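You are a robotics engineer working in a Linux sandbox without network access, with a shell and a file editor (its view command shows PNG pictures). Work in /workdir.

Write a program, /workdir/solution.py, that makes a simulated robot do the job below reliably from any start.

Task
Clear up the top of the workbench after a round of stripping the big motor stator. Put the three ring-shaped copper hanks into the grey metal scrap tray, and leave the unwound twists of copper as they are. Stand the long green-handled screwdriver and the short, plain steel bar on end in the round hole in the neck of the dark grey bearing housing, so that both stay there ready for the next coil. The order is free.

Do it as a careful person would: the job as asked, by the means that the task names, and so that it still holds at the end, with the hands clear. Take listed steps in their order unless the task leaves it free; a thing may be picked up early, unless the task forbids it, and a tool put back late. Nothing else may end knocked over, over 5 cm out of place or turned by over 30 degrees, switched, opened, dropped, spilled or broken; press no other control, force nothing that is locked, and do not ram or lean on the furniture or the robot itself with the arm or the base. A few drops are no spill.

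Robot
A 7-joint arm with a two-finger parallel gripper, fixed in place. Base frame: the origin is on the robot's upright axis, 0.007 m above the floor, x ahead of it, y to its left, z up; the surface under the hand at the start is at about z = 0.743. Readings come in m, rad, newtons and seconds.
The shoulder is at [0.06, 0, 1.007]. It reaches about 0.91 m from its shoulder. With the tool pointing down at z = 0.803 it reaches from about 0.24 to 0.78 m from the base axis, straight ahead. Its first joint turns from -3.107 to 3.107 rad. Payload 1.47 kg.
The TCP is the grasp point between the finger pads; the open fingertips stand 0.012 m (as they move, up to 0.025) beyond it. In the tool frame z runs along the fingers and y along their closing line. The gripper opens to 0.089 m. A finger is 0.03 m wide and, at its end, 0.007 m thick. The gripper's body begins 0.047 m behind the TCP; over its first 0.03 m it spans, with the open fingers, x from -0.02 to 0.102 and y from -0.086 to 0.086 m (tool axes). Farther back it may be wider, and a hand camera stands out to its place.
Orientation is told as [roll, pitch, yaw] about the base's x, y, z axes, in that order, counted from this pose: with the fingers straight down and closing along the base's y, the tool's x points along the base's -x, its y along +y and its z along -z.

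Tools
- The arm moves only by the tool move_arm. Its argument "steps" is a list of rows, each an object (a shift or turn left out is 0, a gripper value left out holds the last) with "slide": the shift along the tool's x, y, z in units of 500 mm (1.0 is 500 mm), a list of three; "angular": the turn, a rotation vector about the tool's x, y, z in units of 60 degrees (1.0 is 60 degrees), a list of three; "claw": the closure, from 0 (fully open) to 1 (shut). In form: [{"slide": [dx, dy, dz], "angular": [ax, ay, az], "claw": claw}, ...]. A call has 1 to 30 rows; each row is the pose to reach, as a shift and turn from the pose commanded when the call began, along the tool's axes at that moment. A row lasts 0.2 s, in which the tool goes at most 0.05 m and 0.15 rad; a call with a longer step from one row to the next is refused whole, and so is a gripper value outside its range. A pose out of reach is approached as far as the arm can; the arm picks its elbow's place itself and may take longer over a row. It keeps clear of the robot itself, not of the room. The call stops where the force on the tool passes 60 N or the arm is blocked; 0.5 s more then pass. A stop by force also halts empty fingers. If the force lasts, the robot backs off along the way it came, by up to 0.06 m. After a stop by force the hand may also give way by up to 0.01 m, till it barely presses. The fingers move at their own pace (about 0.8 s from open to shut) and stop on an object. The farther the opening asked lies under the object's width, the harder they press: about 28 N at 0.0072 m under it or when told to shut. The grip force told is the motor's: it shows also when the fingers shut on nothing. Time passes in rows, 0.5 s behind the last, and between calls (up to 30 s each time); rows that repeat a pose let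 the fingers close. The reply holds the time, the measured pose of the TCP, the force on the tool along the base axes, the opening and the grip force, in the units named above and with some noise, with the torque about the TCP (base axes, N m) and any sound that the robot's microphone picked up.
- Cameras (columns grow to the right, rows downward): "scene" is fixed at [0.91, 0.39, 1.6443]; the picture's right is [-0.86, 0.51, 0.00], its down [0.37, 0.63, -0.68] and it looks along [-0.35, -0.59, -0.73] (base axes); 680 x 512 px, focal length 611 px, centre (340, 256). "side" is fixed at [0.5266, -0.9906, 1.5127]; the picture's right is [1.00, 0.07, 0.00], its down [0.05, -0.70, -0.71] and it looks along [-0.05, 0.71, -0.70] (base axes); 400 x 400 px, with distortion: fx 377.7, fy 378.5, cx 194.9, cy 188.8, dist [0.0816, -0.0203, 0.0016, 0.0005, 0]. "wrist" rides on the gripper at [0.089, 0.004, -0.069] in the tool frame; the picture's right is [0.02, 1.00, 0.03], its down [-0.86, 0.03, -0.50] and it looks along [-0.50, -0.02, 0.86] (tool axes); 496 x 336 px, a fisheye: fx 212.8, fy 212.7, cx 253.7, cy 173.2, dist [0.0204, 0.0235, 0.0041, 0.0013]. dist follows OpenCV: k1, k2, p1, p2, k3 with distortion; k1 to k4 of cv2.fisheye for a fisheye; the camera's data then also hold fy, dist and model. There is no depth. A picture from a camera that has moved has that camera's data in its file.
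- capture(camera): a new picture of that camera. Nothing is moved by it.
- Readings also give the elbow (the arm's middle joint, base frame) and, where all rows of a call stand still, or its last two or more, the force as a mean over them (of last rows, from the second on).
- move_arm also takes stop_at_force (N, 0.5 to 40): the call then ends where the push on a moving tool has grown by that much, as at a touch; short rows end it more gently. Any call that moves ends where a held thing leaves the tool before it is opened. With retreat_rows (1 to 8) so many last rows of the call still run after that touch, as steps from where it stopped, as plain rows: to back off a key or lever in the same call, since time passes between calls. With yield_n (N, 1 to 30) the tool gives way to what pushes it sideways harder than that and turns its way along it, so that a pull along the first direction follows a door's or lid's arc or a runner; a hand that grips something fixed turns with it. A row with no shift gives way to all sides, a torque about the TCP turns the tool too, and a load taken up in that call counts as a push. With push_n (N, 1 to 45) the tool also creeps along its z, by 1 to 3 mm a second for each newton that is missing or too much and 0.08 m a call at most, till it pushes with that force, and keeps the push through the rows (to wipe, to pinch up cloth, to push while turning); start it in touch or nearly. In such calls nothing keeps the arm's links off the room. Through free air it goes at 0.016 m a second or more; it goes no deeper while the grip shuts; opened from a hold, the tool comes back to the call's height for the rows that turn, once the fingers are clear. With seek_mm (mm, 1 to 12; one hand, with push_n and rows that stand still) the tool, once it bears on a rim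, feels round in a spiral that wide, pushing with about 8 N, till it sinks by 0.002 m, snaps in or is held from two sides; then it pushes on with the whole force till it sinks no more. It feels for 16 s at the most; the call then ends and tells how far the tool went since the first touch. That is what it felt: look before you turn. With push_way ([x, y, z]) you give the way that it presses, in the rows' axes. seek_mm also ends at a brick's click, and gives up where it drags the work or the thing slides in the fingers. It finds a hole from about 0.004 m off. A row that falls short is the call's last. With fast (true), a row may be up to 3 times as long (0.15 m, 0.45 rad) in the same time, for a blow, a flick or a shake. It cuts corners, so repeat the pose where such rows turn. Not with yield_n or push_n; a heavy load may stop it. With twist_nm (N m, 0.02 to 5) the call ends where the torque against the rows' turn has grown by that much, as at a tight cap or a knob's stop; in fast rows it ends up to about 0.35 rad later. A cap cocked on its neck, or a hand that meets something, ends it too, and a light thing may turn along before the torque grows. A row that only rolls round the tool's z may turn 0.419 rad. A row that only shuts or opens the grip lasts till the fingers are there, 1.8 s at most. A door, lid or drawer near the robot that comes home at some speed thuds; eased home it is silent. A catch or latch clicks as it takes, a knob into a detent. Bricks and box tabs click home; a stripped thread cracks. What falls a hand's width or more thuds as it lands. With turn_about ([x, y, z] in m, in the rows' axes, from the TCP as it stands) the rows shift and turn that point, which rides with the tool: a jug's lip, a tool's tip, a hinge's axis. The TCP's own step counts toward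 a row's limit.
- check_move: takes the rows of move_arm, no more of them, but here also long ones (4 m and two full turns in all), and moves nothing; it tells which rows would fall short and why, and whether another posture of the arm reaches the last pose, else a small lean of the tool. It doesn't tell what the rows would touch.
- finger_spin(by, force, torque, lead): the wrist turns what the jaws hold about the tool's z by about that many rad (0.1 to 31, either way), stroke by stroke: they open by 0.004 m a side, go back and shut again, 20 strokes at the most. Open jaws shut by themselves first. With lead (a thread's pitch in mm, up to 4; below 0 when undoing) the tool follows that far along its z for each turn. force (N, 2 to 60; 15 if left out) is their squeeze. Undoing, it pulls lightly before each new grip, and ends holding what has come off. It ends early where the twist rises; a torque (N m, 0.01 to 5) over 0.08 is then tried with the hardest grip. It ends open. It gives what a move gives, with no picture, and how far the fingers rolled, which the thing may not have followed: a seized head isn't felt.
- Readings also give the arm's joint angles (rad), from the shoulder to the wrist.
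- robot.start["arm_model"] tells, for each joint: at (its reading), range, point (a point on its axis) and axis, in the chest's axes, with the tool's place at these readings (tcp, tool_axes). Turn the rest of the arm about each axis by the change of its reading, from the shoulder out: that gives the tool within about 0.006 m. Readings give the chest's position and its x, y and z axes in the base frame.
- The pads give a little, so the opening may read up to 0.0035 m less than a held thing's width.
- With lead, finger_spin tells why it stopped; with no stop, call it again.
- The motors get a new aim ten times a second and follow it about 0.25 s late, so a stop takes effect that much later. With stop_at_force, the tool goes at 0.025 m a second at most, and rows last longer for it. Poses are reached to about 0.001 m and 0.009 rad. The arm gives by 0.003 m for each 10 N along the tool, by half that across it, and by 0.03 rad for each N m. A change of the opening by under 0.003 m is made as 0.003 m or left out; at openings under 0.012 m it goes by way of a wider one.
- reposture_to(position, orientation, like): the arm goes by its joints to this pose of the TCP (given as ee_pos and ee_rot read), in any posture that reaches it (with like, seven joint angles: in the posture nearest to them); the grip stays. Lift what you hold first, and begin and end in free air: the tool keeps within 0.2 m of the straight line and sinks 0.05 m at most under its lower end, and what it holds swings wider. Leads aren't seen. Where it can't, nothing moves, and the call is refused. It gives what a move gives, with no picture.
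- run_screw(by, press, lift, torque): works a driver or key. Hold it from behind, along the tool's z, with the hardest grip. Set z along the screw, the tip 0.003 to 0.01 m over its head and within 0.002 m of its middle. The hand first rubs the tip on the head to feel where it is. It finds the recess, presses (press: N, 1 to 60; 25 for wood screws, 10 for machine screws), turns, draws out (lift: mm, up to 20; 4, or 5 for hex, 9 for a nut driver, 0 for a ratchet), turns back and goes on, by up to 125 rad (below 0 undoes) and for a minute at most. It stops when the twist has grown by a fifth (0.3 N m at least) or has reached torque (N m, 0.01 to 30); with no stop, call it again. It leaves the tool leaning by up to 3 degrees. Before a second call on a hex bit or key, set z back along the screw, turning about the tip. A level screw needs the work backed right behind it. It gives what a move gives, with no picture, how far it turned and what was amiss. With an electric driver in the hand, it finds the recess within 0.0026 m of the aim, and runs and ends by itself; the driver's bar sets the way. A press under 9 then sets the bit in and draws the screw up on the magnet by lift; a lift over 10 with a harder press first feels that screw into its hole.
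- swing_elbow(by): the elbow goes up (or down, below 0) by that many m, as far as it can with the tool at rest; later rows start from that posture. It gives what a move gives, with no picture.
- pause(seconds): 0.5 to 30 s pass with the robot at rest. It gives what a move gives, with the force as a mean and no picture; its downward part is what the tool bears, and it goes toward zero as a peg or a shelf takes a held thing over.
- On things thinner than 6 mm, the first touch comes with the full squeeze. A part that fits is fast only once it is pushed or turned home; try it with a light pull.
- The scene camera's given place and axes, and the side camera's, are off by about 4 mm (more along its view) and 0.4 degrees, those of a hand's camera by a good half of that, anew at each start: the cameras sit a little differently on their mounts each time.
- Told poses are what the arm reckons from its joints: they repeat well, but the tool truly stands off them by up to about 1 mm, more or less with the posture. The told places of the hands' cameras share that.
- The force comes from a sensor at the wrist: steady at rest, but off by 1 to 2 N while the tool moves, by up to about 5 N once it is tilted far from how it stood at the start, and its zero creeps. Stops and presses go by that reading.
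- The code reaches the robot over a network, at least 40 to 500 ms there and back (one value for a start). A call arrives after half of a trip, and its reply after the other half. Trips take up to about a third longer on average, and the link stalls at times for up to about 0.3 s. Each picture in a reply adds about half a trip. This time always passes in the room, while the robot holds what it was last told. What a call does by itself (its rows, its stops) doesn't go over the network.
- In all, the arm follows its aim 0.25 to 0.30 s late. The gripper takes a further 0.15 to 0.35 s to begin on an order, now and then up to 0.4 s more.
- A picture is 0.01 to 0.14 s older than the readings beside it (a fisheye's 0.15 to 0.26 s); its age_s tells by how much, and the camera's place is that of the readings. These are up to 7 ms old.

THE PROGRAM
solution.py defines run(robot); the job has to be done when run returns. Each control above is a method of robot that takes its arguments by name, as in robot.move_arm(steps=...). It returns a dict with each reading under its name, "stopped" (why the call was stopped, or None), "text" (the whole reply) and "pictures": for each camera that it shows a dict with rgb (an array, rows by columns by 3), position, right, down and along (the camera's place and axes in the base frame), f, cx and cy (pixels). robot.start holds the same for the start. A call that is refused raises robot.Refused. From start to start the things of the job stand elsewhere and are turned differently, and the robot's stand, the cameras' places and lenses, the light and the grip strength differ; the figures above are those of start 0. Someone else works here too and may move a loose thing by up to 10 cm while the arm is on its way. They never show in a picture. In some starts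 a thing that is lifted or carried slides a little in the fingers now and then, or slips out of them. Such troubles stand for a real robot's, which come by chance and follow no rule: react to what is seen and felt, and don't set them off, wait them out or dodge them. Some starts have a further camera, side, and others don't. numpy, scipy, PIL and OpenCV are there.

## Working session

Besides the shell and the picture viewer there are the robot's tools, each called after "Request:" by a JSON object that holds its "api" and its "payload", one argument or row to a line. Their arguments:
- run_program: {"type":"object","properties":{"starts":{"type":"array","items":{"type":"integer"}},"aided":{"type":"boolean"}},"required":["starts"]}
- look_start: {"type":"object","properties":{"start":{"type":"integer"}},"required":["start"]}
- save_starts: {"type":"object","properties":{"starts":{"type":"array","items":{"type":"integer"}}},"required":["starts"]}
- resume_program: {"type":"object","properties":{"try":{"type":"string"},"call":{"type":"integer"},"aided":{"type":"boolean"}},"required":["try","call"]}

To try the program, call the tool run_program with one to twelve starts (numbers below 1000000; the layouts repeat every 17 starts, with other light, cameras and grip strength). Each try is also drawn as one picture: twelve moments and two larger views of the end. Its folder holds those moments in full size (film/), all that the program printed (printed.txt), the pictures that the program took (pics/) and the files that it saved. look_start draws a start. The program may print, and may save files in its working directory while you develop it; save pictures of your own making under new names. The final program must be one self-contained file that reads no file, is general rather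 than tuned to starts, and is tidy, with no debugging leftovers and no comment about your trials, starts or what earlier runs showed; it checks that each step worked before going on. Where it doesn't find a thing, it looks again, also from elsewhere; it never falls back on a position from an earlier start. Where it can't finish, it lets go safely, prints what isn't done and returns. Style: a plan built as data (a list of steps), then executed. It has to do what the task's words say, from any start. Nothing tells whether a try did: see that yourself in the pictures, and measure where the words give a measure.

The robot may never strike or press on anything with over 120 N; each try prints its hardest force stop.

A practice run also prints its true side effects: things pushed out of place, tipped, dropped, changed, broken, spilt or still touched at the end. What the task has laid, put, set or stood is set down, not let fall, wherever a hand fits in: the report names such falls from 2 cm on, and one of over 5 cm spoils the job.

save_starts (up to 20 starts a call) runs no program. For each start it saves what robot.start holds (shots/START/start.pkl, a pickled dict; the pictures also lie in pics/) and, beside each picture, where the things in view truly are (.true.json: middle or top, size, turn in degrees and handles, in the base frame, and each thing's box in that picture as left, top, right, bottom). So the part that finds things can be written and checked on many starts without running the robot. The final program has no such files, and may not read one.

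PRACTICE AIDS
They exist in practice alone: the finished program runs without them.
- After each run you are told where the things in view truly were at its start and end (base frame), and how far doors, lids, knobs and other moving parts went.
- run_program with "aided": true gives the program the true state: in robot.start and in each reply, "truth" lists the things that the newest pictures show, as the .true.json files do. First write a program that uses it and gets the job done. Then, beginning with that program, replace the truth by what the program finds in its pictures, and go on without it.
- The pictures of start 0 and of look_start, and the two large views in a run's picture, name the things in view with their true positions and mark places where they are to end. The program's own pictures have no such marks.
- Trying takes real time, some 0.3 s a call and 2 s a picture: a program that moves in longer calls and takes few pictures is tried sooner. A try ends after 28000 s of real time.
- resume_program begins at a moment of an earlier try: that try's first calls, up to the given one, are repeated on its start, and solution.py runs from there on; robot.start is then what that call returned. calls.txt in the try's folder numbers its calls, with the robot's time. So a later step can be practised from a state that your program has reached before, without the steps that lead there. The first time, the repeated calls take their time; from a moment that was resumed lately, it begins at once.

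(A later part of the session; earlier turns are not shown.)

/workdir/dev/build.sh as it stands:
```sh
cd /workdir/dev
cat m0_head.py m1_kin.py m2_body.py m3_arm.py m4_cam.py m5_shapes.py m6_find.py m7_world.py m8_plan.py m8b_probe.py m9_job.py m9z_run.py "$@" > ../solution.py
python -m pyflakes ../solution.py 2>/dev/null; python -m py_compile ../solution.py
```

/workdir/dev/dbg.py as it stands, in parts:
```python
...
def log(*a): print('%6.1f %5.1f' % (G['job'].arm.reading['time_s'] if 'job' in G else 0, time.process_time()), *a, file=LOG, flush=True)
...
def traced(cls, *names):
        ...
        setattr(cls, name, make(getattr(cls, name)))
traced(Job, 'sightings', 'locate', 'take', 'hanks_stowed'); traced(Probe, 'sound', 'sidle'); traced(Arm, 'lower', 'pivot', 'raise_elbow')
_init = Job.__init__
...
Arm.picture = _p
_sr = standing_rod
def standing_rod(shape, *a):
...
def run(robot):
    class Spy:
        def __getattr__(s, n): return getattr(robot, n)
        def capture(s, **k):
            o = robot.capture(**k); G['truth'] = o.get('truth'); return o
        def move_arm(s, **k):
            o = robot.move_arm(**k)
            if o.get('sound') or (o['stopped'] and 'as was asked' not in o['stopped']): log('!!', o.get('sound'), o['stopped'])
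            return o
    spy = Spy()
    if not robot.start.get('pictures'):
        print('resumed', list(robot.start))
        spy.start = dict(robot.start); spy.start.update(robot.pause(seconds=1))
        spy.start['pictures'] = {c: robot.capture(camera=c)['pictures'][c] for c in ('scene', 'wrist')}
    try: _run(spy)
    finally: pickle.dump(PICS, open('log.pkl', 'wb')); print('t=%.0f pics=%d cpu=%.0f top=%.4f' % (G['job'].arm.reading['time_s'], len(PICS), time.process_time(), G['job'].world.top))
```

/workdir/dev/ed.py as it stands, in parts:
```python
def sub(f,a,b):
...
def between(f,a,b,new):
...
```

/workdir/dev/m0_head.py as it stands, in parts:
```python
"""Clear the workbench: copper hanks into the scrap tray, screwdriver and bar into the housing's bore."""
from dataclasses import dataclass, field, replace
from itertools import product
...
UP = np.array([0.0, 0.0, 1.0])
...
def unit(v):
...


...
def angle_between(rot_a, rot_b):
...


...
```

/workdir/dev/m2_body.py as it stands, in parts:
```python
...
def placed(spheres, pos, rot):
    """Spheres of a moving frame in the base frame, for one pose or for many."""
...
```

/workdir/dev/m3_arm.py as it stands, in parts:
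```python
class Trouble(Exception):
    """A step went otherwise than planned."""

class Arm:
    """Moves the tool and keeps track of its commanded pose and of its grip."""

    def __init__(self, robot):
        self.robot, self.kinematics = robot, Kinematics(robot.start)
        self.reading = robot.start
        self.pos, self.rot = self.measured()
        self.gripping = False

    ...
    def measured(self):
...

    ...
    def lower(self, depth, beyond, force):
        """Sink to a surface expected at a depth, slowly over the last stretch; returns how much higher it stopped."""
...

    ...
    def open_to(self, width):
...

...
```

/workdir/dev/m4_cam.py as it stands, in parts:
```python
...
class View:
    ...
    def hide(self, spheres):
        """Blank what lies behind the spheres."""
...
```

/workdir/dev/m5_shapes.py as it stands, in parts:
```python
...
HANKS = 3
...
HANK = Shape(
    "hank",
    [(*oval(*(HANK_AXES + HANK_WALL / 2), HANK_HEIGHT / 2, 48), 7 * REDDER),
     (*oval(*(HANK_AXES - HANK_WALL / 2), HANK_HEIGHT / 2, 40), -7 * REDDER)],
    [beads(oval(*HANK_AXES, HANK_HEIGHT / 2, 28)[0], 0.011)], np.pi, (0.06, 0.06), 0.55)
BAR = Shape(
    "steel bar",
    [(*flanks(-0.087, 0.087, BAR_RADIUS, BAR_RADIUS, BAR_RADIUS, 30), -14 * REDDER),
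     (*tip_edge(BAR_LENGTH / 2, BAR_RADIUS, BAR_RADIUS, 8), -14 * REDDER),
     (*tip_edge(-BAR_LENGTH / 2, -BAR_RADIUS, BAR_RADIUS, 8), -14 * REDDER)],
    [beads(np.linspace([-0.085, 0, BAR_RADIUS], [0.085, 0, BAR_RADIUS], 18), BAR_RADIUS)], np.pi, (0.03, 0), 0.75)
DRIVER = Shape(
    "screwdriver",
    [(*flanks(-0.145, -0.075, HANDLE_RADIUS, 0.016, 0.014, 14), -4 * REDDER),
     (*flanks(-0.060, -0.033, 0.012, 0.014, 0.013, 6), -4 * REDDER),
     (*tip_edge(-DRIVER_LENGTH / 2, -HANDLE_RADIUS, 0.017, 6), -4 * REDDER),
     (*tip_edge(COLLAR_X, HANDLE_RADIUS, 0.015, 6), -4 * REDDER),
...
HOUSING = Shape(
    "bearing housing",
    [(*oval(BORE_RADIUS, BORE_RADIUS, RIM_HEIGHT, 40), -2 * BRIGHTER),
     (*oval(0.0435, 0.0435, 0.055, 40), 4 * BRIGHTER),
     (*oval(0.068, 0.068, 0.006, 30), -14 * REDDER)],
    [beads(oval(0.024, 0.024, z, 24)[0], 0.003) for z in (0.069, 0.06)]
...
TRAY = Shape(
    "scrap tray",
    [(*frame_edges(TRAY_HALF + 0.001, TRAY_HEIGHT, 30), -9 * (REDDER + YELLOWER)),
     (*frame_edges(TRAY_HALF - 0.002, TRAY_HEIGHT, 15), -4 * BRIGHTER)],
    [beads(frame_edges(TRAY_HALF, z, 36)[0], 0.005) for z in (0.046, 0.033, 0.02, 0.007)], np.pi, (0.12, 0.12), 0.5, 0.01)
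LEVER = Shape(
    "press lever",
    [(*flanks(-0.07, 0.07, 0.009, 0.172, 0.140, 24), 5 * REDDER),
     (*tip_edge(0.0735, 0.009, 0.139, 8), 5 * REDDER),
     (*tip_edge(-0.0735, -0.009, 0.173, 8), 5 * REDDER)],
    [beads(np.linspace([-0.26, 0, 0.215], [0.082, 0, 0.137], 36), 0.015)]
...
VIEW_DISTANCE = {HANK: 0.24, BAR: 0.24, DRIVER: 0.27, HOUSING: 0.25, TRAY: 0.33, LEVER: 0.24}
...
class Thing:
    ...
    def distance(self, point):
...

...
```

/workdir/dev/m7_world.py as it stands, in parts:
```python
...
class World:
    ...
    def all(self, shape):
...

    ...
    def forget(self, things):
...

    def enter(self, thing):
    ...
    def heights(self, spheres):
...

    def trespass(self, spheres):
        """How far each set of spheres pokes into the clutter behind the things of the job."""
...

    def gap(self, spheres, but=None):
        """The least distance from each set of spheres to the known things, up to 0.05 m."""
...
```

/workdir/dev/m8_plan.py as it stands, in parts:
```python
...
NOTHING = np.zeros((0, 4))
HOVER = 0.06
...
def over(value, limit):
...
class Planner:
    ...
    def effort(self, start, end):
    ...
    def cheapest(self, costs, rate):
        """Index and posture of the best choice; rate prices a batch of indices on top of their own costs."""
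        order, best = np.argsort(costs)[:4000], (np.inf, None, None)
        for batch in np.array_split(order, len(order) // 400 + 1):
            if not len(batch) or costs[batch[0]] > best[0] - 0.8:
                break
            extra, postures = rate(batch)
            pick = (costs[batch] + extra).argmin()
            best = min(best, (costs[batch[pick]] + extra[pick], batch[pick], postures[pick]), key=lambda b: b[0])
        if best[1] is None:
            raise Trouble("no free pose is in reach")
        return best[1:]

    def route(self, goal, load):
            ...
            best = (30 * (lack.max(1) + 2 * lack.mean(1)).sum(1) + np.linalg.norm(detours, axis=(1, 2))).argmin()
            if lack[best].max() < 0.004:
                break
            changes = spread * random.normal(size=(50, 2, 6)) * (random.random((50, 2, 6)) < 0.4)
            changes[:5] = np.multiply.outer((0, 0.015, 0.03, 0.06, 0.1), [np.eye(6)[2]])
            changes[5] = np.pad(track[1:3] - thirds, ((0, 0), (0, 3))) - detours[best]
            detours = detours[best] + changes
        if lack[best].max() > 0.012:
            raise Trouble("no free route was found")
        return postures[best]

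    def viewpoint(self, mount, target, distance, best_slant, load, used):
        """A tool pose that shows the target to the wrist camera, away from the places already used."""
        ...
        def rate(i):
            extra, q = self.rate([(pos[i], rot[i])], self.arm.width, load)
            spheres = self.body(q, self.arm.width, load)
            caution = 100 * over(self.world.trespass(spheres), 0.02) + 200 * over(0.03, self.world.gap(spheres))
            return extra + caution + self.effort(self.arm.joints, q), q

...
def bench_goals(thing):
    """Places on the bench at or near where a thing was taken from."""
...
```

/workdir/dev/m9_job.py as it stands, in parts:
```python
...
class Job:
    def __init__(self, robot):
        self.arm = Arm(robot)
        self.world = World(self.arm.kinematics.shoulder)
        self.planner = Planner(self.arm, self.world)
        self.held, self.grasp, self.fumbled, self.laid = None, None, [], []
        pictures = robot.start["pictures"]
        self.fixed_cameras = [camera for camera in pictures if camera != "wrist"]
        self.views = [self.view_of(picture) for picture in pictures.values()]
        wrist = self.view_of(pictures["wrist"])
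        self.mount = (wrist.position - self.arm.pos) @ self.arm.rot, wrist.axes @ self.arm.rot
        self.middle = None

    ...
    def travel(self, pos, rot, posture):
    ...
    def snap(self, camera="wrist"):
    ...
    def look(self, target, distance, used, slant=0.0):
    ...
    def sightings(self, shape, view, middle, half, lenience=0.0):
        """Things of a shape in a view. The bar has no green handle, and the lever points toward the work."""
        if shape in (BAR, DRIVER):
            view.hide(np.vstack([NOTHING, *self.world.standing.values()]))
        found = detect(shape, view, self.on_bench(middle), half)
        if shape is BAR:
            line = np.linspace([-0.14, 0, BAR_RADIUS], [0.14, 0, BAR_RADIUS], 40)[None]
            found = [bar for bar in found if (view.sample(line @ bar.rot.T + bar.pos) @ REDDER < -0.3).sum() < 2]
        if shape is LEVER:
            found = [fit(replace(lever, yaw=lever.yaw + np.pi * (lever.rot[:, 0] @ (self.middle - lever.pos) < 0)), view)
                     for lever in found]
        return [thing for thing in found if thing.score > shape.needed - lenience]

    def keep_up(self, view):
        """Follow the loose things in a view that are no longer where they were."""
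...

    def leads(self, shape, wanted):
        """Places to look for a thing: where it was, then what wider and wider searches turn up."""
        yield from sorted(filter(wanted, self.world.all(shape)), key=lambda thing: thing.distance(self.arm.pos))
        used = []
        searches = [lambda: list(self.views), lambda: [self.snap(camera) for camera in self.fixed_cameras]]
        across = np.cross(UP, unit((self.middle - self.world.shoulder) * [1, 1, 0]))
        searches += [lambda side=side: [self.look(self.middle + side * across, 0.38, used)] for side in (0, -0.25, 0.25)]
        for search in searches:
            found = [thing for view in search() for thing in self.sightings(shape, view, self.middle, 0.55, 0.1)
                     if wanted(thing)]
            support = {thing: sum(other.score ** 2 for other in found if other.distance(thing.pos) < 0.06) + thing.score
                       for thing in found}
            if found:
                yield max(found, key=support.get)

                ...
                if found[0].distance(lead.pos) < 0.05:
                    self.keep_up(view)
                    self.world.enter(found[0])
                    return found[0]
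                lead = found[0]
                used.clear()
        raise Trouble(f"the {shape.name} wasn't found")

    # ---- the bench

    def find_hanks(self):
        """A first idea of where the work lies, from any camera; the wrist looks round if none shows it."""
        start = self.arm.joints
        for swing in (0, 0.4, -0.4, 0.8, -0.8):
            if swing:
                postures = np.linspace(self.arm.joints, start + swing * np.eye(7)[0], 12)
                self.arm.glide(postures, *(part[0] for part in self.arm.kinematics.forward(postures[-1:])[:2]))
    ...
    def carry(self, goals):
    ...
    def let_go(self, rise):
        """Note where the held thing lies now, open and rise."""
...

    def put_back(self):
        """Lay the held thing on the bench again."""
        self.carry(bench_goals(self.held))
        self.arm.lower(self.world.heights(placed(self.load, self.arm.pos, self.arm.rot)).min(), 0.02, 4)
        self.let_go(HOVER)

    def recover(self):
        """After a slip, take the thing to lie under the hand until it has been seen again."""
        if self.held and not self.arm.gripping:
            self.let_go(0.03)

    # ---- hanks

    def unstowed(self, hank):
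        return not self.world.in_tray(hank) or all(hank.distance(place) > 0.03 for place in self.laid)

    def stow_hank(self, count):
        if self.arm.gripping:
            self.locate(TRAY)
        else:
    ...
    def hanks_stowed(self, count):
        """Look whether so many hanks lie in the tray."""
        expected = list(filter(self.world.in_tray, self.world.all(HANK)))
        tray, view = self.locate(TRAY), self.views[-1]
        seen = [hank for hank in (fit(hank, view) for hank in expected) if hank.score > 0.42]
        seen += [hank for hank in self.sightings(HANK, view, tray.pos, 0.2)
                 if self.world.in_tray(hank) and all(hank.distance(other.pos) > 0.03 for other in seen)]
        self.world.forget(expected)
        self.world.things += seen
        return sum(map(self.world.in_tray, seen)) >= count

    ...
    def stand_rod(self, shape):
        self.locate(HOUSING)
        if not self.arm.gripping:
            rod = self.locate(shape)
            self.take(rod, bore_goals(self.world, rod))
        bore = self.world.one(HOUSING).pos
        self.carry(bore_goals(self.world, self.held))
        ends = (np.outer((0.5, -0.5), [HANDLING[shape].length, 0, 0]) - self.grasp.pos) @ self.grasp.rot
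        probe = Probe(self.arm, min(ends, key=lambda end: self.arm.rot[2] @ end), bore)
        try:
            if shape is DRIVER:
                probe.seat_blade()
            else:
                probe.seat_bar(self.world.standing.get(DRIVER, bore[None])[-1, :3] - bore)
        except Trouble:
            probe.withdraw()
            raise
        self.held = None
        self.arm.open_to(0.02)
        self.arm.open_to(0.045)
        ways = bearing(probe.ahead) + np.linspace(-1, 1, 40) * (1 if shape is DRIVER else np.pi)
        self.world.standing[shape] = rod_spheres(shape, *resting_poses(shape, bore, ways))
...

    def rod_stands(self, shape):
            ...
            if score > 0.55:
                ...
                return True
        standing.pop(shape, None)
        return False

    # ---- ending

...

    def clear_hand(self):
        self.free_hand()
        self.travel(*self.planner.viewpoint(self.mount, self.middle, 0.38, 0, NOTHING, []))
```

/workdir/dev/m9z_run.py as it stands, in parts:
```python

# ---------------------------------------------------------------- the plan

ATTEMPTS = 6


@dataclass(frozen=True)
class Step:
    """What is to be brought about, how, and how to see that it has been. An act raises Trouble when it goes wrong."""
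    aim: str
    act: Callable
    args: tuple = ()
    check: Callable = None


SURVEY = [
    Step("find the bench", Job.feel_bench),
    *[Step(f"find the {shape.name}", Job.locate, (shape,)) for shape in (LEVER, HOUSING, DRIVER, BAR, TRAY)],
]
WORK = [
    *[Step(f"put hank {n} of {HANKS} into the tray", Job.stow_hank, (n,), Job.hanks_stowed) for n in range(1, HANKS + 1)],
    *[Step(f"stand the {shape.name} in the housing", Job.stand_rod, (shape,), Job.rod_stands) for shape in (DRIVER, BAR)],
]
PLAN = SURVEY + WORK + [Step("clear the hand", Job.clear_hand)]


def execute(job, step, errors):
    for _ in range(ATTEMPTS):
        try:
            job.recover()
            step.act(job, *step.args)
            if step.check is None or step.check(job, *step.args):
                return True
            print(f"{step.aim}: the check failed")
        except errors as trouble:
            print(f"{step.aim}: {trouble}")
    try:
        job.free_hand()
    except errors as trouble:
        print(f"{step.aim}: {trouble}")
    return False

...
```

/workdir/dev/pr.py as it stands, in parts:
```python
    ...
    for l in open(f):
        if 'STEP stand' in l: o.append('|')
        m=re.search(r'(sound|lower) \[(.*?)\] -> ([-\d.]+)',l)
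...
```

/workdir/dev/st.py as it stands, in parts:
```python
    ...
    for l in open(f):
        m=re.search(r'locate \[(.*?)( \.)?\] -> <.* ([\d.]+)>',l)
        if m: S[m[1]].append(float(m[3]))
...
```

View /workdir/pics/v.png

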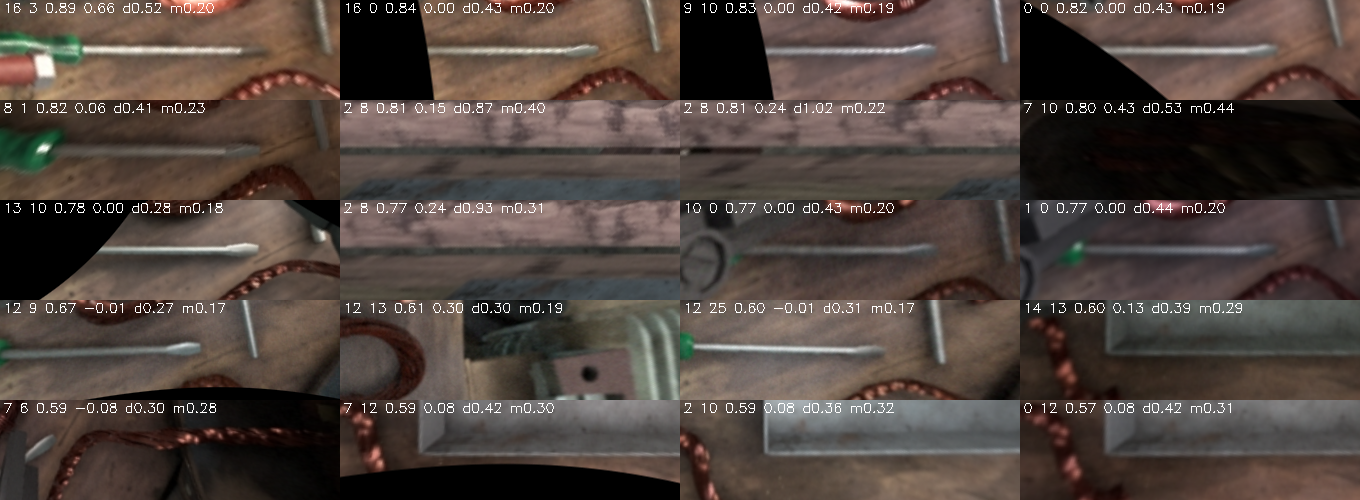

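```bash
cd /workdir/dev; python - <<'E'
from ed import *
sub('m9_job.py','''        if shape in (BAR, DRIVER):
            view.hide(np.vstack([NOTHING, *self.world.standing.values()]))
''','')
sub('m9_job.py','''        standing.pop(shape, None)
''','')
sub('m9_job.py','''            rod = self.locate(shape)
''','''            rod = self.locate(shape)
            self.world.standing.pop(shape, None)
''')
sub('m9_job.py','return sum(map(self.world.in_tray, seen)) >= count','return sum(not self.unstowed(hank) for hank in seen) >= count')
sub('m9_job.py','"""Look whether so many hanks lie in the tray."""','"""Look whether so many hanks lie in the tray where they were laid."""')
between('m9_job.py','    def put_back(','    # ---- hanks','''    def put_back(self):
        """Lay the held thing down where it came from, or else right below the hand."""
        with suppress(NoWay):
            self.carry(bench_goals(self.held))
        self.arm.lower(self.world.heights(placed(self.load, self.arm.pos, self.arm.rot)).min(), 0.03, 4)
        self.let_go(HOVER)

    def recover(self, patience=1):
        """Take a thing that has slipped out to lie under the hand, and put back one that keeps failing to go in."""
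        self.balks = self.balks + 1 if self.arm.gripping else 0
        if self.balks > patience:
            self.balks = 0
            self.put_back()
        elif self.held and not self.arm.gripping:
            self.let_go(0.03)

''')
sub('m9_job.py',"self.held, self.grasp, self.fumbled, self.laid = None, None, [], []","self.held, self.grasp, self.balks = None, None, 0\n        self.fumbled, self.laid = [], []")
between('m9_job.py','    # ---- ending',None,'''    def clear_hand(self):
        self.travel(*self.planner.viewpoint(self.mount, self.middle, 0.38, 0, self.load, []))
''')
sub('m3_arm.py','class Arm:','class NoWay(Trouble):\n    """No safe pose or route was found."""\n\n\nclass Arm:')
sub('m8_plan.py','raise Trouble("no free pose','raise NoWay("no free pose')
sub('m8_plan.py','raise Trouble("no free route','raise NoWay("no free route')
sub('m0_head.py','from dataclasses','from contextlib import suppress\nfrom dataclasses')
sub('m8_plan.py','''            caution = 100 * over(self.world.trespass(spheres), 0.02) + 200 * over(0.03, self.world.gap(spheres))
            return extra + caution + self.effort(self.arm.joints, q), q''','''            safe = (self.world.trespass(spheres) < 0.03) & (self.world.gap(spheres) > 0.025)
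            return np.where(safe, extra + self.effort(self.arm.joints, q), np.inf), q''')
between('m9_job.py','    def leads(','    # ---- the bench','''    def searches(self):
        """Sets of views to search in: the latest ones, the fixed cameras, then the wrist's from along the bench."""
        yield list(self.views)
        yield [self.snap(camera) for camera in self.fixed_cameras]
        across = np.cross(UP, unit((self.middle - self.world.shoulder) * [1, 1, 0]))
        for side in (0, -0.25, 0.25):
            with suppress(NoWay):
                yield [self.look(self.middle + side * across, 0.38, [])]

    def leads(self, shape, wanted):
        """Places to look for a thing: where it was, then what wider and wider searches turn up."""
        yield from sorted(filter(wanted, self.world.all(shape)), key=lambda thing: thing.distance(self.arm.pos))
        for views in self.searches():
            found = [thing for view in views for thing in self.sightings(shape, view, self.middle, 0.5, 0.12)
                     if wanted(thing)]
            for _ in range(2):
                if found:
                    lead = max(found, key=lambda thing: thing.score)
                    found = [thing for thing in found if thing.distance(lead.pos) > 0.1]
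                    yield lead

    def confirm(self, lead, wanted, used):
        """The thing at or near a lead, from a picture aimed at it; None if there is none."""
        shape = lead.shape
        for _ in range(3):
            view = self.look(lead.pos + shape.points[:, 2].mean() * UP, VIEW_DISTANCE[shape], used)
            found = list(filter(wanted, self.sightings(shape, view, lead.pos, 0.15)))
            if shape is HANK:
                found.sort(key=lambda thing: thing.distance(lead.pos))
                self.world.forget([lead])
            if not found:
                break
            self.keep_up(view)
            self.world.enter(found[0])
            if found[0].distance(lead.pos) < 0.05:
                return found[0]
            lead, used = found[0], []
        return None

    def locate(self, shape, wanted=lambda thing: True):
        used = []
        for lead in self.leads(shape, wanted):
            with suppress(NoWay):
                if thing := self.confirm(lead, wanted, used):
                    return thing
        raise Trouble(f"the {shape.name} wasn't found")

''')
open('m9z_run.py','w').write('''

# ---------------------------------------------------------------- the plan

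@dataclass(frozen=True)
class Step:
    """What is to be brought about and how. The act raises Trouble where it goes wrong; the check looks at its result."""
    aim: str
    act: Callable
    args: tuple = ()
    check: Callable = None
    attempts: int = 6
    check_first: bool = False


def hank_step(count):
    return Step(f"{count} of {HANKS} hanks in the tray", Job.stow_hank, (count,), Job.hanks_stowed)


def rod_step(shape):
    return Step(f"the {shape.name} standing in the housing", Job.stand_rod, (shape,), Job.rod_stands)


GOALS = [hank_step(HANKS), rod_step(DRIVER), rod_step(BAR)]
PLAN = [
    Step("the bench found", Job.feel_bench),
    *[Step(f"the {shape.name} found", Job.locate, (shape,), attempts=2) for shape in (LEVER, HOUSING, DRIVER, BAR, TRAY)],
    *[hank_step(count) for count in range(1, HANKS)],
    *GOALS,
    *[replace(goal, check_first=True) for goal in GOALS],
    Step("the hand clear", Job.clear_hand, attempts=2),
]


def execute(job, step, errors):
    """Try a step until its result is seen; if it never is, lay down what the hand holds."""
    for attempt in range(step.attempts):
        try:
            job.recover()
            if attempt or not step.check_first:
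                step.act(job, *step.args)
            if step.check is None or step.check(job, *step.args):
                return True
            print(f"{step.aim}: not seen")
        except errors as trouble:
            print(f"{step.aim}: {trouble}")
    with suppress(*errors):
        job.recover(patience=0)
    return False


def run(robot):
    job, reached = Job(robot), {}
    for step in PLAN:
        reached[step.aim] = execute(job, step, (Trouble, robot.Refused))
        if job.middle is None:
            break
    missing = [step.aim for step in (*GOALS, PLAN[-1]) if not reached.get(step.aim)]
    print("Not done: " + "; ".join(missing) if missing else "All done.")
''')
sub('dbg.py','_sr = standing_rod','''_follow = Arm.follow
TRACK = []
def _f(self, positions, rotations, force=None):
    j = G['job']; TRACK.append((np.array(positions), np.array(rotations), self.width, j.load, force, G.get('step'), self.reading['time_s'], self.joints, angle_between(self.measured()[1], self.rot)))
    if FAULT and self.gripping and G.get('carrying') and RND.random() < FAULT.get(j.held.shape.name, 0) and G.setdefault('faults', 0) < 3 and G.get('faulted') != G['step']:
        n = int(RND.uniform(*FAULT['range']) * len(positions)) + 1; _follow(self, positions[:n], rotations[:n]); G['faults'] += 1; G['faulted'] = G['step']
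        log('!! INJECTED', n, len(positions), self.pos); self.open_to(0.07); self.open_to(0); raise Trouble('injected slip')
    return _follow(self, positions, rotations, force)
Arm.follow = _f
_carry = Job.carry
def _c(self, goals):
    G['carrying'] = True
    try: _carry(self, goals)
    finally: G['carrying'] = False
Job.carry = _c
FAULT = {}; RND = np.random.default_rng()
_sr = standing_rod''')
sub('dbg.py',"finally: pickle.dump(PICS","finally: pickle.dump(TRACK, open('track.pkl', 'wb')); pickle.dump(PICS")
sub('dbg.py',"traced(Job, 'sightings', 'locate', 'take', 'hanks_stowed')","traced(Job, 'sightings', 'confirm', 'take', 'put_back')")
sub('st.py',r"locate \[(.*?)( \.)?\] -> <.* ([\d.]+)>",r"confirm .* -> <([a-z ]+)( )\[.* ([\d.]+)>")
sub('pr.py',"'STEP stand' in l","'STEP' in l and 'standing' in l")
E
echo "FAULT = {'hank': 0.8, 'range': (0.25, 0.75)}" > f1.py; sh build.sh dbg.py f1.py; python -V
```

```text
Python 3.13.15
```

Request:
{"api": "run_program", "payload": {
  "starts": [17,18,20,24,27,31],
  "aided": true
}}

```text
start 17: the program ran to its end; ended at 573 s after 264 calls; force stops 0; side effects: none; picture: runs/025_start17/film.png
truly, at the start (base frame, m): tied copper hank middle [0.621, -0.184, 0.755], turned -58.0 degrees; copper scrap tray top [0.831, -0.032, 0.746], turned -132.0 degrees; tied copper hank middle [0.514, -0.286, 0.755], turned -143.0 degrees; tied copper hank middle [0.572, -0.39, 0.755], turned -118.0 degrees; flat screwdriver middle [0.51, -0.519, 0.755], turned 22.0 degrees; steel bar middle [0.662, -0.357, 0.748], turned -54.0 degrees; press lever middle [0.242, -0.605, 0.922], turned to -0.0 degrees (shut 0.0, open 100.0); press ram middle [0.164, -0.666, 0.845], slid to -0.0 (shut 0.0,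 open 0.038); bolt and nut middle [0.309, -0.609, 0.751], turned -158.0 degrees; bearing housing middle [0.417, -0.431, 0.779], turned -132.0 degrees; bolt and nut middle [0.331, -0.64, 0.751], turned -153.0 degrees; rubber sealing ring middle [0.389, -0.623, 0.745], turned -132.0 degrees; bolt and nut middle [0.349, -0.673, 0.751], turned -149.0 degrees; marker pen middle [0.32, -0.701, 0.751], turned 144.0 degrees
truly, at the end (base frame, m): tied copper hank middle [0.84, 0.038, 0.758], turned -12.0 degrees; copper scrap tray top [0.829, -0.032, 0.746], turned -132.0 degrees; tied copper hank middle [0.731, -0.057, 0.758], turned -132.0 degrees; tied copper hank middle [0.816, -0.119, 0.758], turned 50.0 degrees; flat screwdriver middle [0.373, -0.449, 0.894], turned 23.0 degrees; steel bar middle [0.412, -0.418, 0.849], turned -99.0 degrees; bearing housing middle [0.417, -0.431, 0.779], turned -132.0 degrees; pulled copper coil middle [0.765, -0.305, 0.752]; half drawn copper coil middle [0.737, -0.498, 0.779]; press lever middle [0.242, -0.605, 0.922], turned to -0.0 degrees (shut 0.0, open 100.0); 21 mm shim ring middle [0.491, -0.615, 0.745], turned -161.0 degrees; rubber sealing ring middle [0.389, -0.623, 0.745], turned -132.0 degrees; bolt and nut middle [0.309, -0.609, 0.751], turned -158.0 degrees
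truly, parts that move: press lever turns from 0 (shut) to 100 (open) degrees: -0 at the start, -0 to -0 on the way, -0 at the end; press ram slides from 0 (shut) to 38 (open) mm: -0 at the start, -0 to -0 on the way, -0 at the end
1 of 3 hanks in the tray: injected slip
2 of 3 hanks in the tray: the fingers didn't close on the hank
2 of 3 hanks in the tray: the fingers didn't close on the hank
2 of 3 hanks in the tray: injected slip
3 of 3 hanks in the tray: injected slip
3 of 3 hanks in the tray: the fingers didn't close on the hank
All done.
t=573 pics=45 cpu=26 top=0.7438

start 18: the program ran to its end; ended at 546 s after 289 calls; force stops 0; side effects: none; picture: runs/025_start18/film.png
truly, at the start (base frame, m): tied copper hank middle [0.584, 0.31, 0.753], turned 12.0 degrees; copper scrap tray top [0.64, 0.548, 0.746], turned -90.0 degrees; tied copper hank middle [0.547, 0.183, 0.753], turned -97.0 degrees; tied copper hank middle [0.689, 0.083, 0.753], turned -87.0 degrees; flat screwdriver middle [0.723, -0.029, 0.755], turned 63.0 degrees; steel bar middle [0.729, 0.193, 0.749], turned -12.0 degrees; press lever middle [0.58, -0.271, 0.922], turned to -0.0 degrees (shut 0.0, open 100.0); bearing housing middle [0.595, -0.029, 0.779], turned -88.0 degrees; press ram middle [0.562, -0.368, 0.845], slid to -0.0 (shut 0.0, open 0.038); bolt and nut middle [0.633, -0.229, 0.762], turned 34.0 degrees; bolt and nut middle [0.67, -0.238, 0.751], turned -112.0 degrees
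truly, at the end (base frame, m): tied copper hank middle [0.699, 0.536, 0.757], turned 97.0 degrees; copper scrap tray top [0.64, 0.548, 0.746], turned -90.0 degrees; tied copper hank middle [0.593, 0.468, 0.757], turned -126.0 degrees; tied copper hank middle [0.583, 0.602, 0.757], turned 87.0 degrees; flat screwdriver middle [0.594, -0.078, 0.894], turned 87.0 degrees; bearing housing bore top [0.595, -0.029, 0.759], turned -88.0 degrees; steel bar middle [0.581, -0.024, 0.849], turned 38.0 degrees; pulled copper coil middle [0.772, 0.301, 0.752]; bearing housing middle [0.595, -0.029, 0.779], turned -88.0 degrees; half drawn copper coil middle [0.879, 0.137, 0.779]; copper scrap tray middle [0.64, 0.548, 0.771], turned -90.0 degrees; burnt copper coil middle [0.959, 0.383, 0.966]
truly, parts that move: press lever turns from 0 (shut) to 100 (open) degrees: -0 at the start, -0 to -0 on the way, -0 at the end; press ram slides from 0 (shut) to 38 (open) mm: -0 at the start, -0 to -0 on the way, -0 at the end
1 of 3 hanks in the tray: injected slip
2 of 3 hanks in the tray: injected slip
2 of 3 hanks in the tray: the fingers didn't close on the hank
3 of 3 hanks in the tray: injected slip
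3 of 3 hanks in the tray: the hank didn't go down into the tray
3 of 3 hanks in the tray: the hank didn't go down into the tray
All done.
t=546 pics=45 cpu=26 top=0.7441

start 20: the program ran to its end; ended at 453 s after 242 calls; force stops 0; side effects: none; picture: runs/025_start20/film.png
truly, at the start (base frame, m): tied copper hank middle [0.609, 0.384, 0.755], turned -176.0 degrees; copper scrap tray top [0.598, 0.646, 0.747], turned -86.0 degrees; tied copper hank middle [0.585, 0.251, 0.755], turned -89.0 degrees; tied copper hank middle [0.718, 0.211, 0.755], turned -95.0 degrees; flat screwdriver middle [0.747, 0.071, 0.756], turned 70.0 degrees; steel bar middle [0.747, 0.3, 0.75], turned -8.0 degrees; press lever middle [0.629, -0.174, 0.924], turned to -0.0 degrees (shut 0.0, open 100.0); press ram middle [0.618, -0.272, 0.847], slid to -0.0 (shut 0.0, open 0.038)
truly, at the end (base frame, m): tied copper hank middle [0.545, 0.557, 0.758], turned -113.0 degrees; copper scrap tray top [0.598, 0.645, 0.747], turned -86.0 degrees; tied copper hank middle [0.661, 0.56, 0.758], turned -114.0 degrees; tied copper hank middle [0.554, 0.685, 0.758], turned -54.0 degrees; flat screwdriver middle [0.62, 0.036, 0.896], turned 90.0 degrees; steel bar middle [0.604, 0.087, 0.851], turned 178.0 degrees; bearing housing middle [0.618, 0.085, 0.781], turned -84.0 degrees; pulled copper coil middle [0.782, 0.41, 0.753]; half drawn copper coil middle [0.9, 0.254, 0.78]; press lever middle [0.629, -0.174, 0.924], turned to -0.0 degrees (shut 0.0, open 100.0); 21 mm shim ring middle [0.774, -0.004, 0.746], turned -118.0 degrees; rubber sealing ring middle [0.743, -0.082, 0.747], turned -87.0 degrees
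truly, parts that move: press lever turns from 0 (shut) to 100 (open) degrees: -0 at the start, -0 to -0 on the way, -0 at the end; press ram slides from 0 (shut) to 38 (open) mm: -0 at the start, -0 to -0 on the way, -0 at the end
1 of 3 hanks in the tray: injected slip
2 of 3 hanks in the tray: injected slip
3 of 3 hanks in the tray: injected slip
All done.
t=453 pics=44 cpu=25 top=0.7460

start 24: the program ran to its end; ended at 646 s after 342 calls; force stops 2, the hardest at 60 N; side effects: scrap tray was pushed out of place; tied copper hank was let fall 4 cm into its place; picture: runs/025_start24/film.png
truly, at the start (base frame, m): tied copper hank middle [0.24, 0.411, 0.763], turned 174.0 degrees; copper scrap tray top [0.276, 0.658, 0.755], turned -84.0 degrees; tied copper hank middle [0.259, 0.269, 0.763], turned -82.0 degrees; tied copper hank middle [0.391, 0.228, 0.763], turned -93.0 degrees; flat screwdriver middle [0.421, 0.093, 0.765], turned 70.0 degrees; bearing housing bore top [0.285, 0.094, 0.768], turned -103.0 degrees; steel bar middle [0.404, 0.315, 0.758], turned -6.0 degrees; pulled copper coil middle [0.434, 0.426, 0.762]; bearing housing middle [0.285, 0.094, 0.789], turned -103.0 degrees; half drawn copper coil middle [0.558, 0.275, 0.789]; burnt copper coil middle [0.611, 0.528, 0.976]; burnt copper coil middle [0.646, 0.488, 1.012]; motor stator middle [0.673, 0.454, 0.962], turned -55.0 degrees; burnt copper coil middle [0.694, 0.428, 0.999]; burnt copper coil middle [0.597, 0.556, 0.914]; burnt copper coil middle [0.597, 0.547, 0.876]
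truly, at the end (base frame, m): tied copper hank middle [0.331, 0.562, 0.766], turned -69.0 degrees; copper scrap tray top [0.31, 0.607, 0.755], turned -131.0 degrees; tied copper hank middle [0.334, 0.703, 0.766], turned 110.0 degrees; tied copper hank middle [0.216, 0.589, 0.766], turned -133.0 degrees; flat screwdriver middle [0.276, 0.046, 0.904], turned 80.0 degrees; bearing housing bore top [0.285, 0.094, 0.768], turned -103.0 degrees; steel bar middle [0.298, 0.101, 0.859], turned -62.0 degrees; pulled copper coil middle [0.434, 0.426, 0.762]; bearing housing middle [0.285, 0.094, 0.789], turned -103.0 degrees; burnt copper coil middle [0.611, 0.528, 0.976]; burnt copper coil middle [0.646, 0.488, 1.012]; half drawn copper coil middle [0.558, 0.275, 0.789]; burnt copper coil middle [0.597, 0.556, 0.914]; copper scrap tray middle [0.31, 0.607, 0.779], turned -131.0 degrees; motor stator middle [0.673, 0.454, 0.962], turned -55.0 degrees; burnt copper coil middle [0.694, 0.428, 0.999]
truly, parts that move: press lever turns from 0 (shut) to 100 (open) degrees: -0 at the start, -0 to -0 on the way, -0 at the end; press ram slides from 0 (shut) to 38 (open) mm: -0 at the start, -0 to -0 on the way, -0 at the end
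1 of 3 hanks in the tray: injected slip
2 of 3 hanks in the tray: injected slip
2 of 3 hanks in the tray: stopped in row 3: the held thing left the tool; the commanded pose is now the measured one
2 of 3 hanks in the tray: it has left the fingers
2 of 3 hanks in the tray: the fingers didn't close on the hank
2 of 3 hanks in the tray: the fingers didn't close on the hank
2 of 3 hanks in the tray: the fingers didn't close on the hank
3 of 3 hanks in the tray: the arm fell short of its pose
3 of 3 hanks in the tray: stopped in row 4: the force on the tool passed its limit at 60 N (the readings are from after the stop); the commanded pose is now the measured one
3 of 3 hanks in the tray: the fingers didn't close on the hank
3 of 3 hanks in the tray: the arm fell short of its pose
3 of 3 hanks in the tray: stopped in row 6: the force on the tool passed its limit at 60 N (the readings are from after the stop); the commanded pose is now the measured one
3 of 3 hanks in the tray: the fingers didn't close on the hank
3 of 3 hanks in the tray: not seen
3 of 3 hanks in the tray: injected slip
3 of 3 hanks in the tray: not seen
3 of 3 hanks in the tray: not seen
the steel bar standing in the housing: the arm fell short of its pose
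the steel bar standing in the housing: the arm fell short of its pose
the steel bar standing in the housing: the arm fell short of its pose
the steel bar standing in the housing: the arm fell short of its pose
the steel bar standing in the housing: the arm fell short of its pose
the steel bar standing in the housing: the arm fell short of its pose
the hand clear: the arm fell short of its pose
the hand clear: the arm fell short of its pose
Not done: the steel bar standing in the housing; the hand clear
t=646 pics=57 cpu=32 top=0.7537

start 27: the program ran to its end; ended at 489 s after 253 calls; force stops 0; side effects: none; picture: runs/025_start27/film.png
truly, at the start (base frame, m): tied copper hank middle [0.712, 0.296, 0.756], turned 14.0 degrees; copper scrap tray top [0.689, 0.541, 0.748], turned -91.0 degrees; tied copper hank middle [0.68, 0.159, 0.756], turned -78.0 degrees; tied copper hank middle [0.783, 0.083, 0.756], turned -77.0 degrees; flat screwdriver middle [0.813, -0.048, 0.757], turned 67.0 degrees; steel bar middle [0.824, 0.184, 0.751], turned -13.0 degrees
truly, at the end (base frame, m): tied copper hank middle [0.639, 0.443, 0.759], turned 34.0 degrees; copper scrap tray top [0.689, 0.544, 0.748], turned -91.0 degrees; tied copper hank middle [0.632, 0.568, 0.759], turned 61.0 degrees; tied copper hank middle [0.754, 0.45, 0.759], turned -118.0 degrees; flat screwdriver middle [0.657, -0.09, 0.897], turned 76.0 degrees; bearing housing bore top [0.669, -0.044, 0.761], turned -87.0 degrees; steel bar middle [0.827, 0.189, 0.751], turned -13.0 degrees; bearing housing middle [0.669, -0.044, 0.781], turned -87.0 degrees; press lever middle [0.668, -0.279, 0.924], turned to -0.0 degrees (shut 0.0, open 100.0); bolt and nut middle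 [0.721, -0.238, 0.763], turned 60.0 degrees; rubber sealing ring middle [0.791, -0.196, 0.747], turned -91.0 degrees; bolt and nut middle [0.759, -0.247, 0.753], turned -113.0 degrees; bolt and nut middle [0.793, -0.26, 0.753], turned -108.0 degrees; press ram middle [0.649, -0.375, 0.847], slid to -0.0 (shut 0.0, open 0.038); pulled copper coil middle [0.868, 0.29, 0.754]; 21 mm shim ring middle [0.888, -0.166, 0.747], turned -48.0 degrees
truly, parts that move: press lever turns from 0 (shut) to 100 (open) degrees: -0 at the start, -0 to -0 on the way, -0 at the end; press ram slides from 0 (shut) to 38 (open) mm: -0 at the start, -0 to -0 on the way, -0 at the end
y: injected slip
2 of 3 hanks in the tray: it has left the fingers
2 of 3 hanks in the tray: injected slip
3 of 3 hanks in the tray: injected slip
3 of 3 hanks in the tray: it has left the fingers
the screwdriver standing in the housing: the arm fell short of its pose
the screwdriver standing in the housing: the arm fell short of its pose
the screwdriver standing in the housing: the arm fell short of its pose
the screwdriver standing in the housing: the arm fell short of its pose
the screwdriver standing in the housing: the arm fell short of its pose
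the screwdriver standing in the housing: the arm fell short of its pose
the steel bar standing in the housing: the arm fell short of its pose
the steel bar standing in the housing: the arm fell short of its pose
the steel bar standing in the housing: the arm fell short of its pose
the steel bar standing in the housing: the arm fell short of its pose
the steel bar standing in the housing: the arm fell short of its pose
the steel bar standing in the housing: the arm fell short of its pose
3 of 3 hanks in the tray: the arm fell short of its pose
3 of 3 hanks in the tray: the arm fell short of its pose
3 of 3 hanks in the tray: the arm fell short of its pose
3 of 3 hanks in the tray: the arm fell short of its pose
3 of 3 hanks in the tray: the arm fell short of its pose
3 of 3 hanks in the tray: the arm fell short of its pose
the screwdriver standing in the housing: the arm fell short of its pose
the screwdriver standing in the housing: the arm fell short of its pose
the screwdriver standing in the housing: the arm fell short of its pose
the screwdriver standing in the housing: the arm fell short of its pose
the screwdriver standing in the housing: the arm fell short of its pose
the screwdriver standing in the housing: the arm fell short of its pose
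the steel bar standing in the housing: the arm fell short of its pose
the steel bar standing in the housing: the arm fell short of its pose
the steel bar standing in the housing: the arm fell short of its pose
the steel bar standing in the housing: the arm fell short of its pose
the steel bar standing in the housing: the arm fell short of its pose
the steel bar standing in the housing: the arm fell short of its pose
the hand clear: the arm fell short of its pose
the hand clear: the arm fell short of its pose
Not done: 3 of 3 hanks in the tray; the screwdriver standing in the housing; the steel bar standing in the housing; the hand clear
t=489 pics=37 cpu=28 top=0.7463

start 31: the program ran to its end; ended at 740 s after 427 calls; force stops 5, the hardest at 86 N; side effects: hank on the floor; scrap tray was pushed out of place; picture: runs/025_start31/film.png
truly, at the start (base frame, m): tied copper hank middle [0.152, 0.596, 0.768], turned 43.0 degrees; copper scrap tray top [-0.02, 0.776, 0.76], turned -41.0 degrees; tied copper hank middle [0.226, 0.482, 0.768], turned -28.0 degrees; tied copper hank middle [0.356, 0.523, 0.768], turned -47.0 degrees; flat screwdriver middle [0.477, 0.468, 0.769], turned 114.0 degrees; bearing housing bore top [0.379, 0.372, 0.772], turned -32.0 degrees; steel bar middle [0.309, 0.615, 0.762], turned 37.0 degrees; press lever middle [0.565, 0.199, 0.936], turned to -0.0 degrees (shut 0.0, open 100.0); bearing housing middle [0.379, 0.372, 0.793], turned -32.0 degrees; 21 mm shim ring middle [0.564, 0.414, 0.759], turned -35.0 degrees; rubber sealing ring middle [0.58, 0.347, 0.759], turned -41.0 degrees; bolt and nut middle [0.599, 0.29, 0.776], turned 120.0 degrees; bolt and nut middle [0.583, 0.237, 0.774], turned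 131.0 degrees; press ram middle [0.628, 0.123, 0.859], slid to -0.0 (shut 0.0, open 0.038); bolt and nut middle [0.631, 0.308, 0.765], turned -58.0 degrees; marker pen middle [0.66, 0.28, 0.765], turned -125.0 degrees
truly, at the end (base frame, m): tied copper hank middle [0.072, 0.788, 0.771], turned 53.0 degrees; copper scrap tray top [0.037, 0.848, 0.76], turned -127.0 degrees; tied copper hank middle [0.044, 0.783, 0.791], turned 58.0 degrees; flat screwdriver middle [0.416, 0.341, 0.908], turned 138.0 degrees; steel bar middle [0.368, 0.362, 0.863], turned 55.0 degrees; bearing housing middle [0.379, 0.372, 0.793], turned -32.0 degrees; pulled copper coil middle [0.254, 0.716, 0.766]; half drawn copper coil middle [0.448, 0.692, 0.793]; press lever middle [0.565, 0.199, 0.936], turned to -0.0 degrees (shut 0.0, open 100.0); 21 mm shim ring middle [0.564, 0.414, 0.759], turned -35.0 degrees; rubber sealing ring middle [0.58, 0.347, 0.759], turned -41.0 degrees
truly, parts that move: press lever turns from 0 (shut) to 100 (open) degrees: -0 at the start, -0 to -0 on the way, -0 at the end; press ram slides from 0 (shut) to 38 (open) mm: -0 at the start, -0 to -0 on the way, -0 at the end
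1 of 3 hanks in the tray: injected slip
2 of 3 hanks in the tray: injected slip
2 of 3 hanks in the tray: the arm fell short of its pose
2 of 3 hanks in the tray: no free pose is in reach
2 of 3 hanks in the tray: not seen
2 of 3 hanks in the tray: the hank wasn't found
2 of 3 hanks in the tray: the hank wasn't found
3 of 3 hanks in the tray: the hank wasn't found
3 of 3 hanks in the tray: stopped in row 10: the force on the tool passed its limit at 60 N (the readings are from after the stop); the commanded pose is now the measured one
3 of 3 hanks in the tray: stopped in row 6: the force on the tool passed its limit at 86 N (the readings are from after the stop); the commanded pose is now the measured one
3 of 3 hanks in the tray: stopped in row 6: the force on the tool passed its limit at 60 N (the readings are from after the stop); the commanded pose is now the measured one
3 of 3 hanks in the tray: stopped in row 4: the force on the tool passed its limit at 74 N (the readings are from after the stop); the commanded pose is now the measured one
3 of 3 hanks in the tray: stopped in row 4: the force on the tool passed its limit at 82 N (the readings are from after the stop); the commanded pose is now the measured one
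3 of 3 hanks in the tray: not seen
3 of 3 hanks in the tray: the hank wasn't found
3 of 3 hanks in the tray: the hank wasn't found
3 of 3 hanks in the tray: the hank wasn't found
3 of 3 hanks in the tray: the hank wasn't found
3 of 3 hanks in the tray: the hank wasn't found
Not done: 3 of 3 hanks in the tray
t=740 pics=114 cpu=49 top=0.7576
```

```bash
cd /workdir; ls; ls dev; wc -l dev/m*.py; ls runs | tail -20; cat dev/build.sh
```

```text
__pycache__
dev
lst.py
pics
runs
shots
solution.py
start0
an.py
base0.py
base1.py
build.sh
c1.py
coll.py
data.py
dbg.py
e1.py
e10.py
e2.py
e3.py
e4.py
e5.py
e6.py
e7.py
e8.py
e9.py
ed.py
errs.py
f1.py
lg.sh
m0_head.py
m1_kin.py
m2_body.py
m3_arm.py
m4_cam.py
m5_shapes.py
m6_find.py
m7_world.py
m8_plan.py
m8b_probe.py
m9_job.py
m9z_run.py
pr.py
rl.py
st.py
t_det.py
t_ik.py
util.py
   41 dev/m0_head.py
   50 dev/m1_kin.py
   23 dev/m2_body.py
  104 dev/m3_arm.py
   52 dev/m4_cam.py
  154 dev/m5_shapes.py
  103 dev/m6_find.py
   66 dev/m7_world.py
  250 dev/m8_plan.py
   78 dev/m8b_probe.py
  306 dev/m9_job.py
   59 dev/m9z_run.py
 1286 total
021_start6
022_start10
022_start3
022_start6
022_start7
022_start8
022_start9
023_start6
024_start11
024_start12
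024_start13
024_start14
024_start15
024_start16
025_start17
025_start18
025_start20
025_start24
025_start27
025_start31
cd /workdir/dev
cat m0_head.py m1_kin.py m2_body.py m3_arm.py m4_cam.py m5_shapes.py m6_find.py m7_world.py m8_plan.py m8b_probe.py m9_job.py m9z_run.py "$@" > ../solution.py
python -m pyflakes ../solution.py 2>/dev/null; python -m py_compile ../solution.py
```

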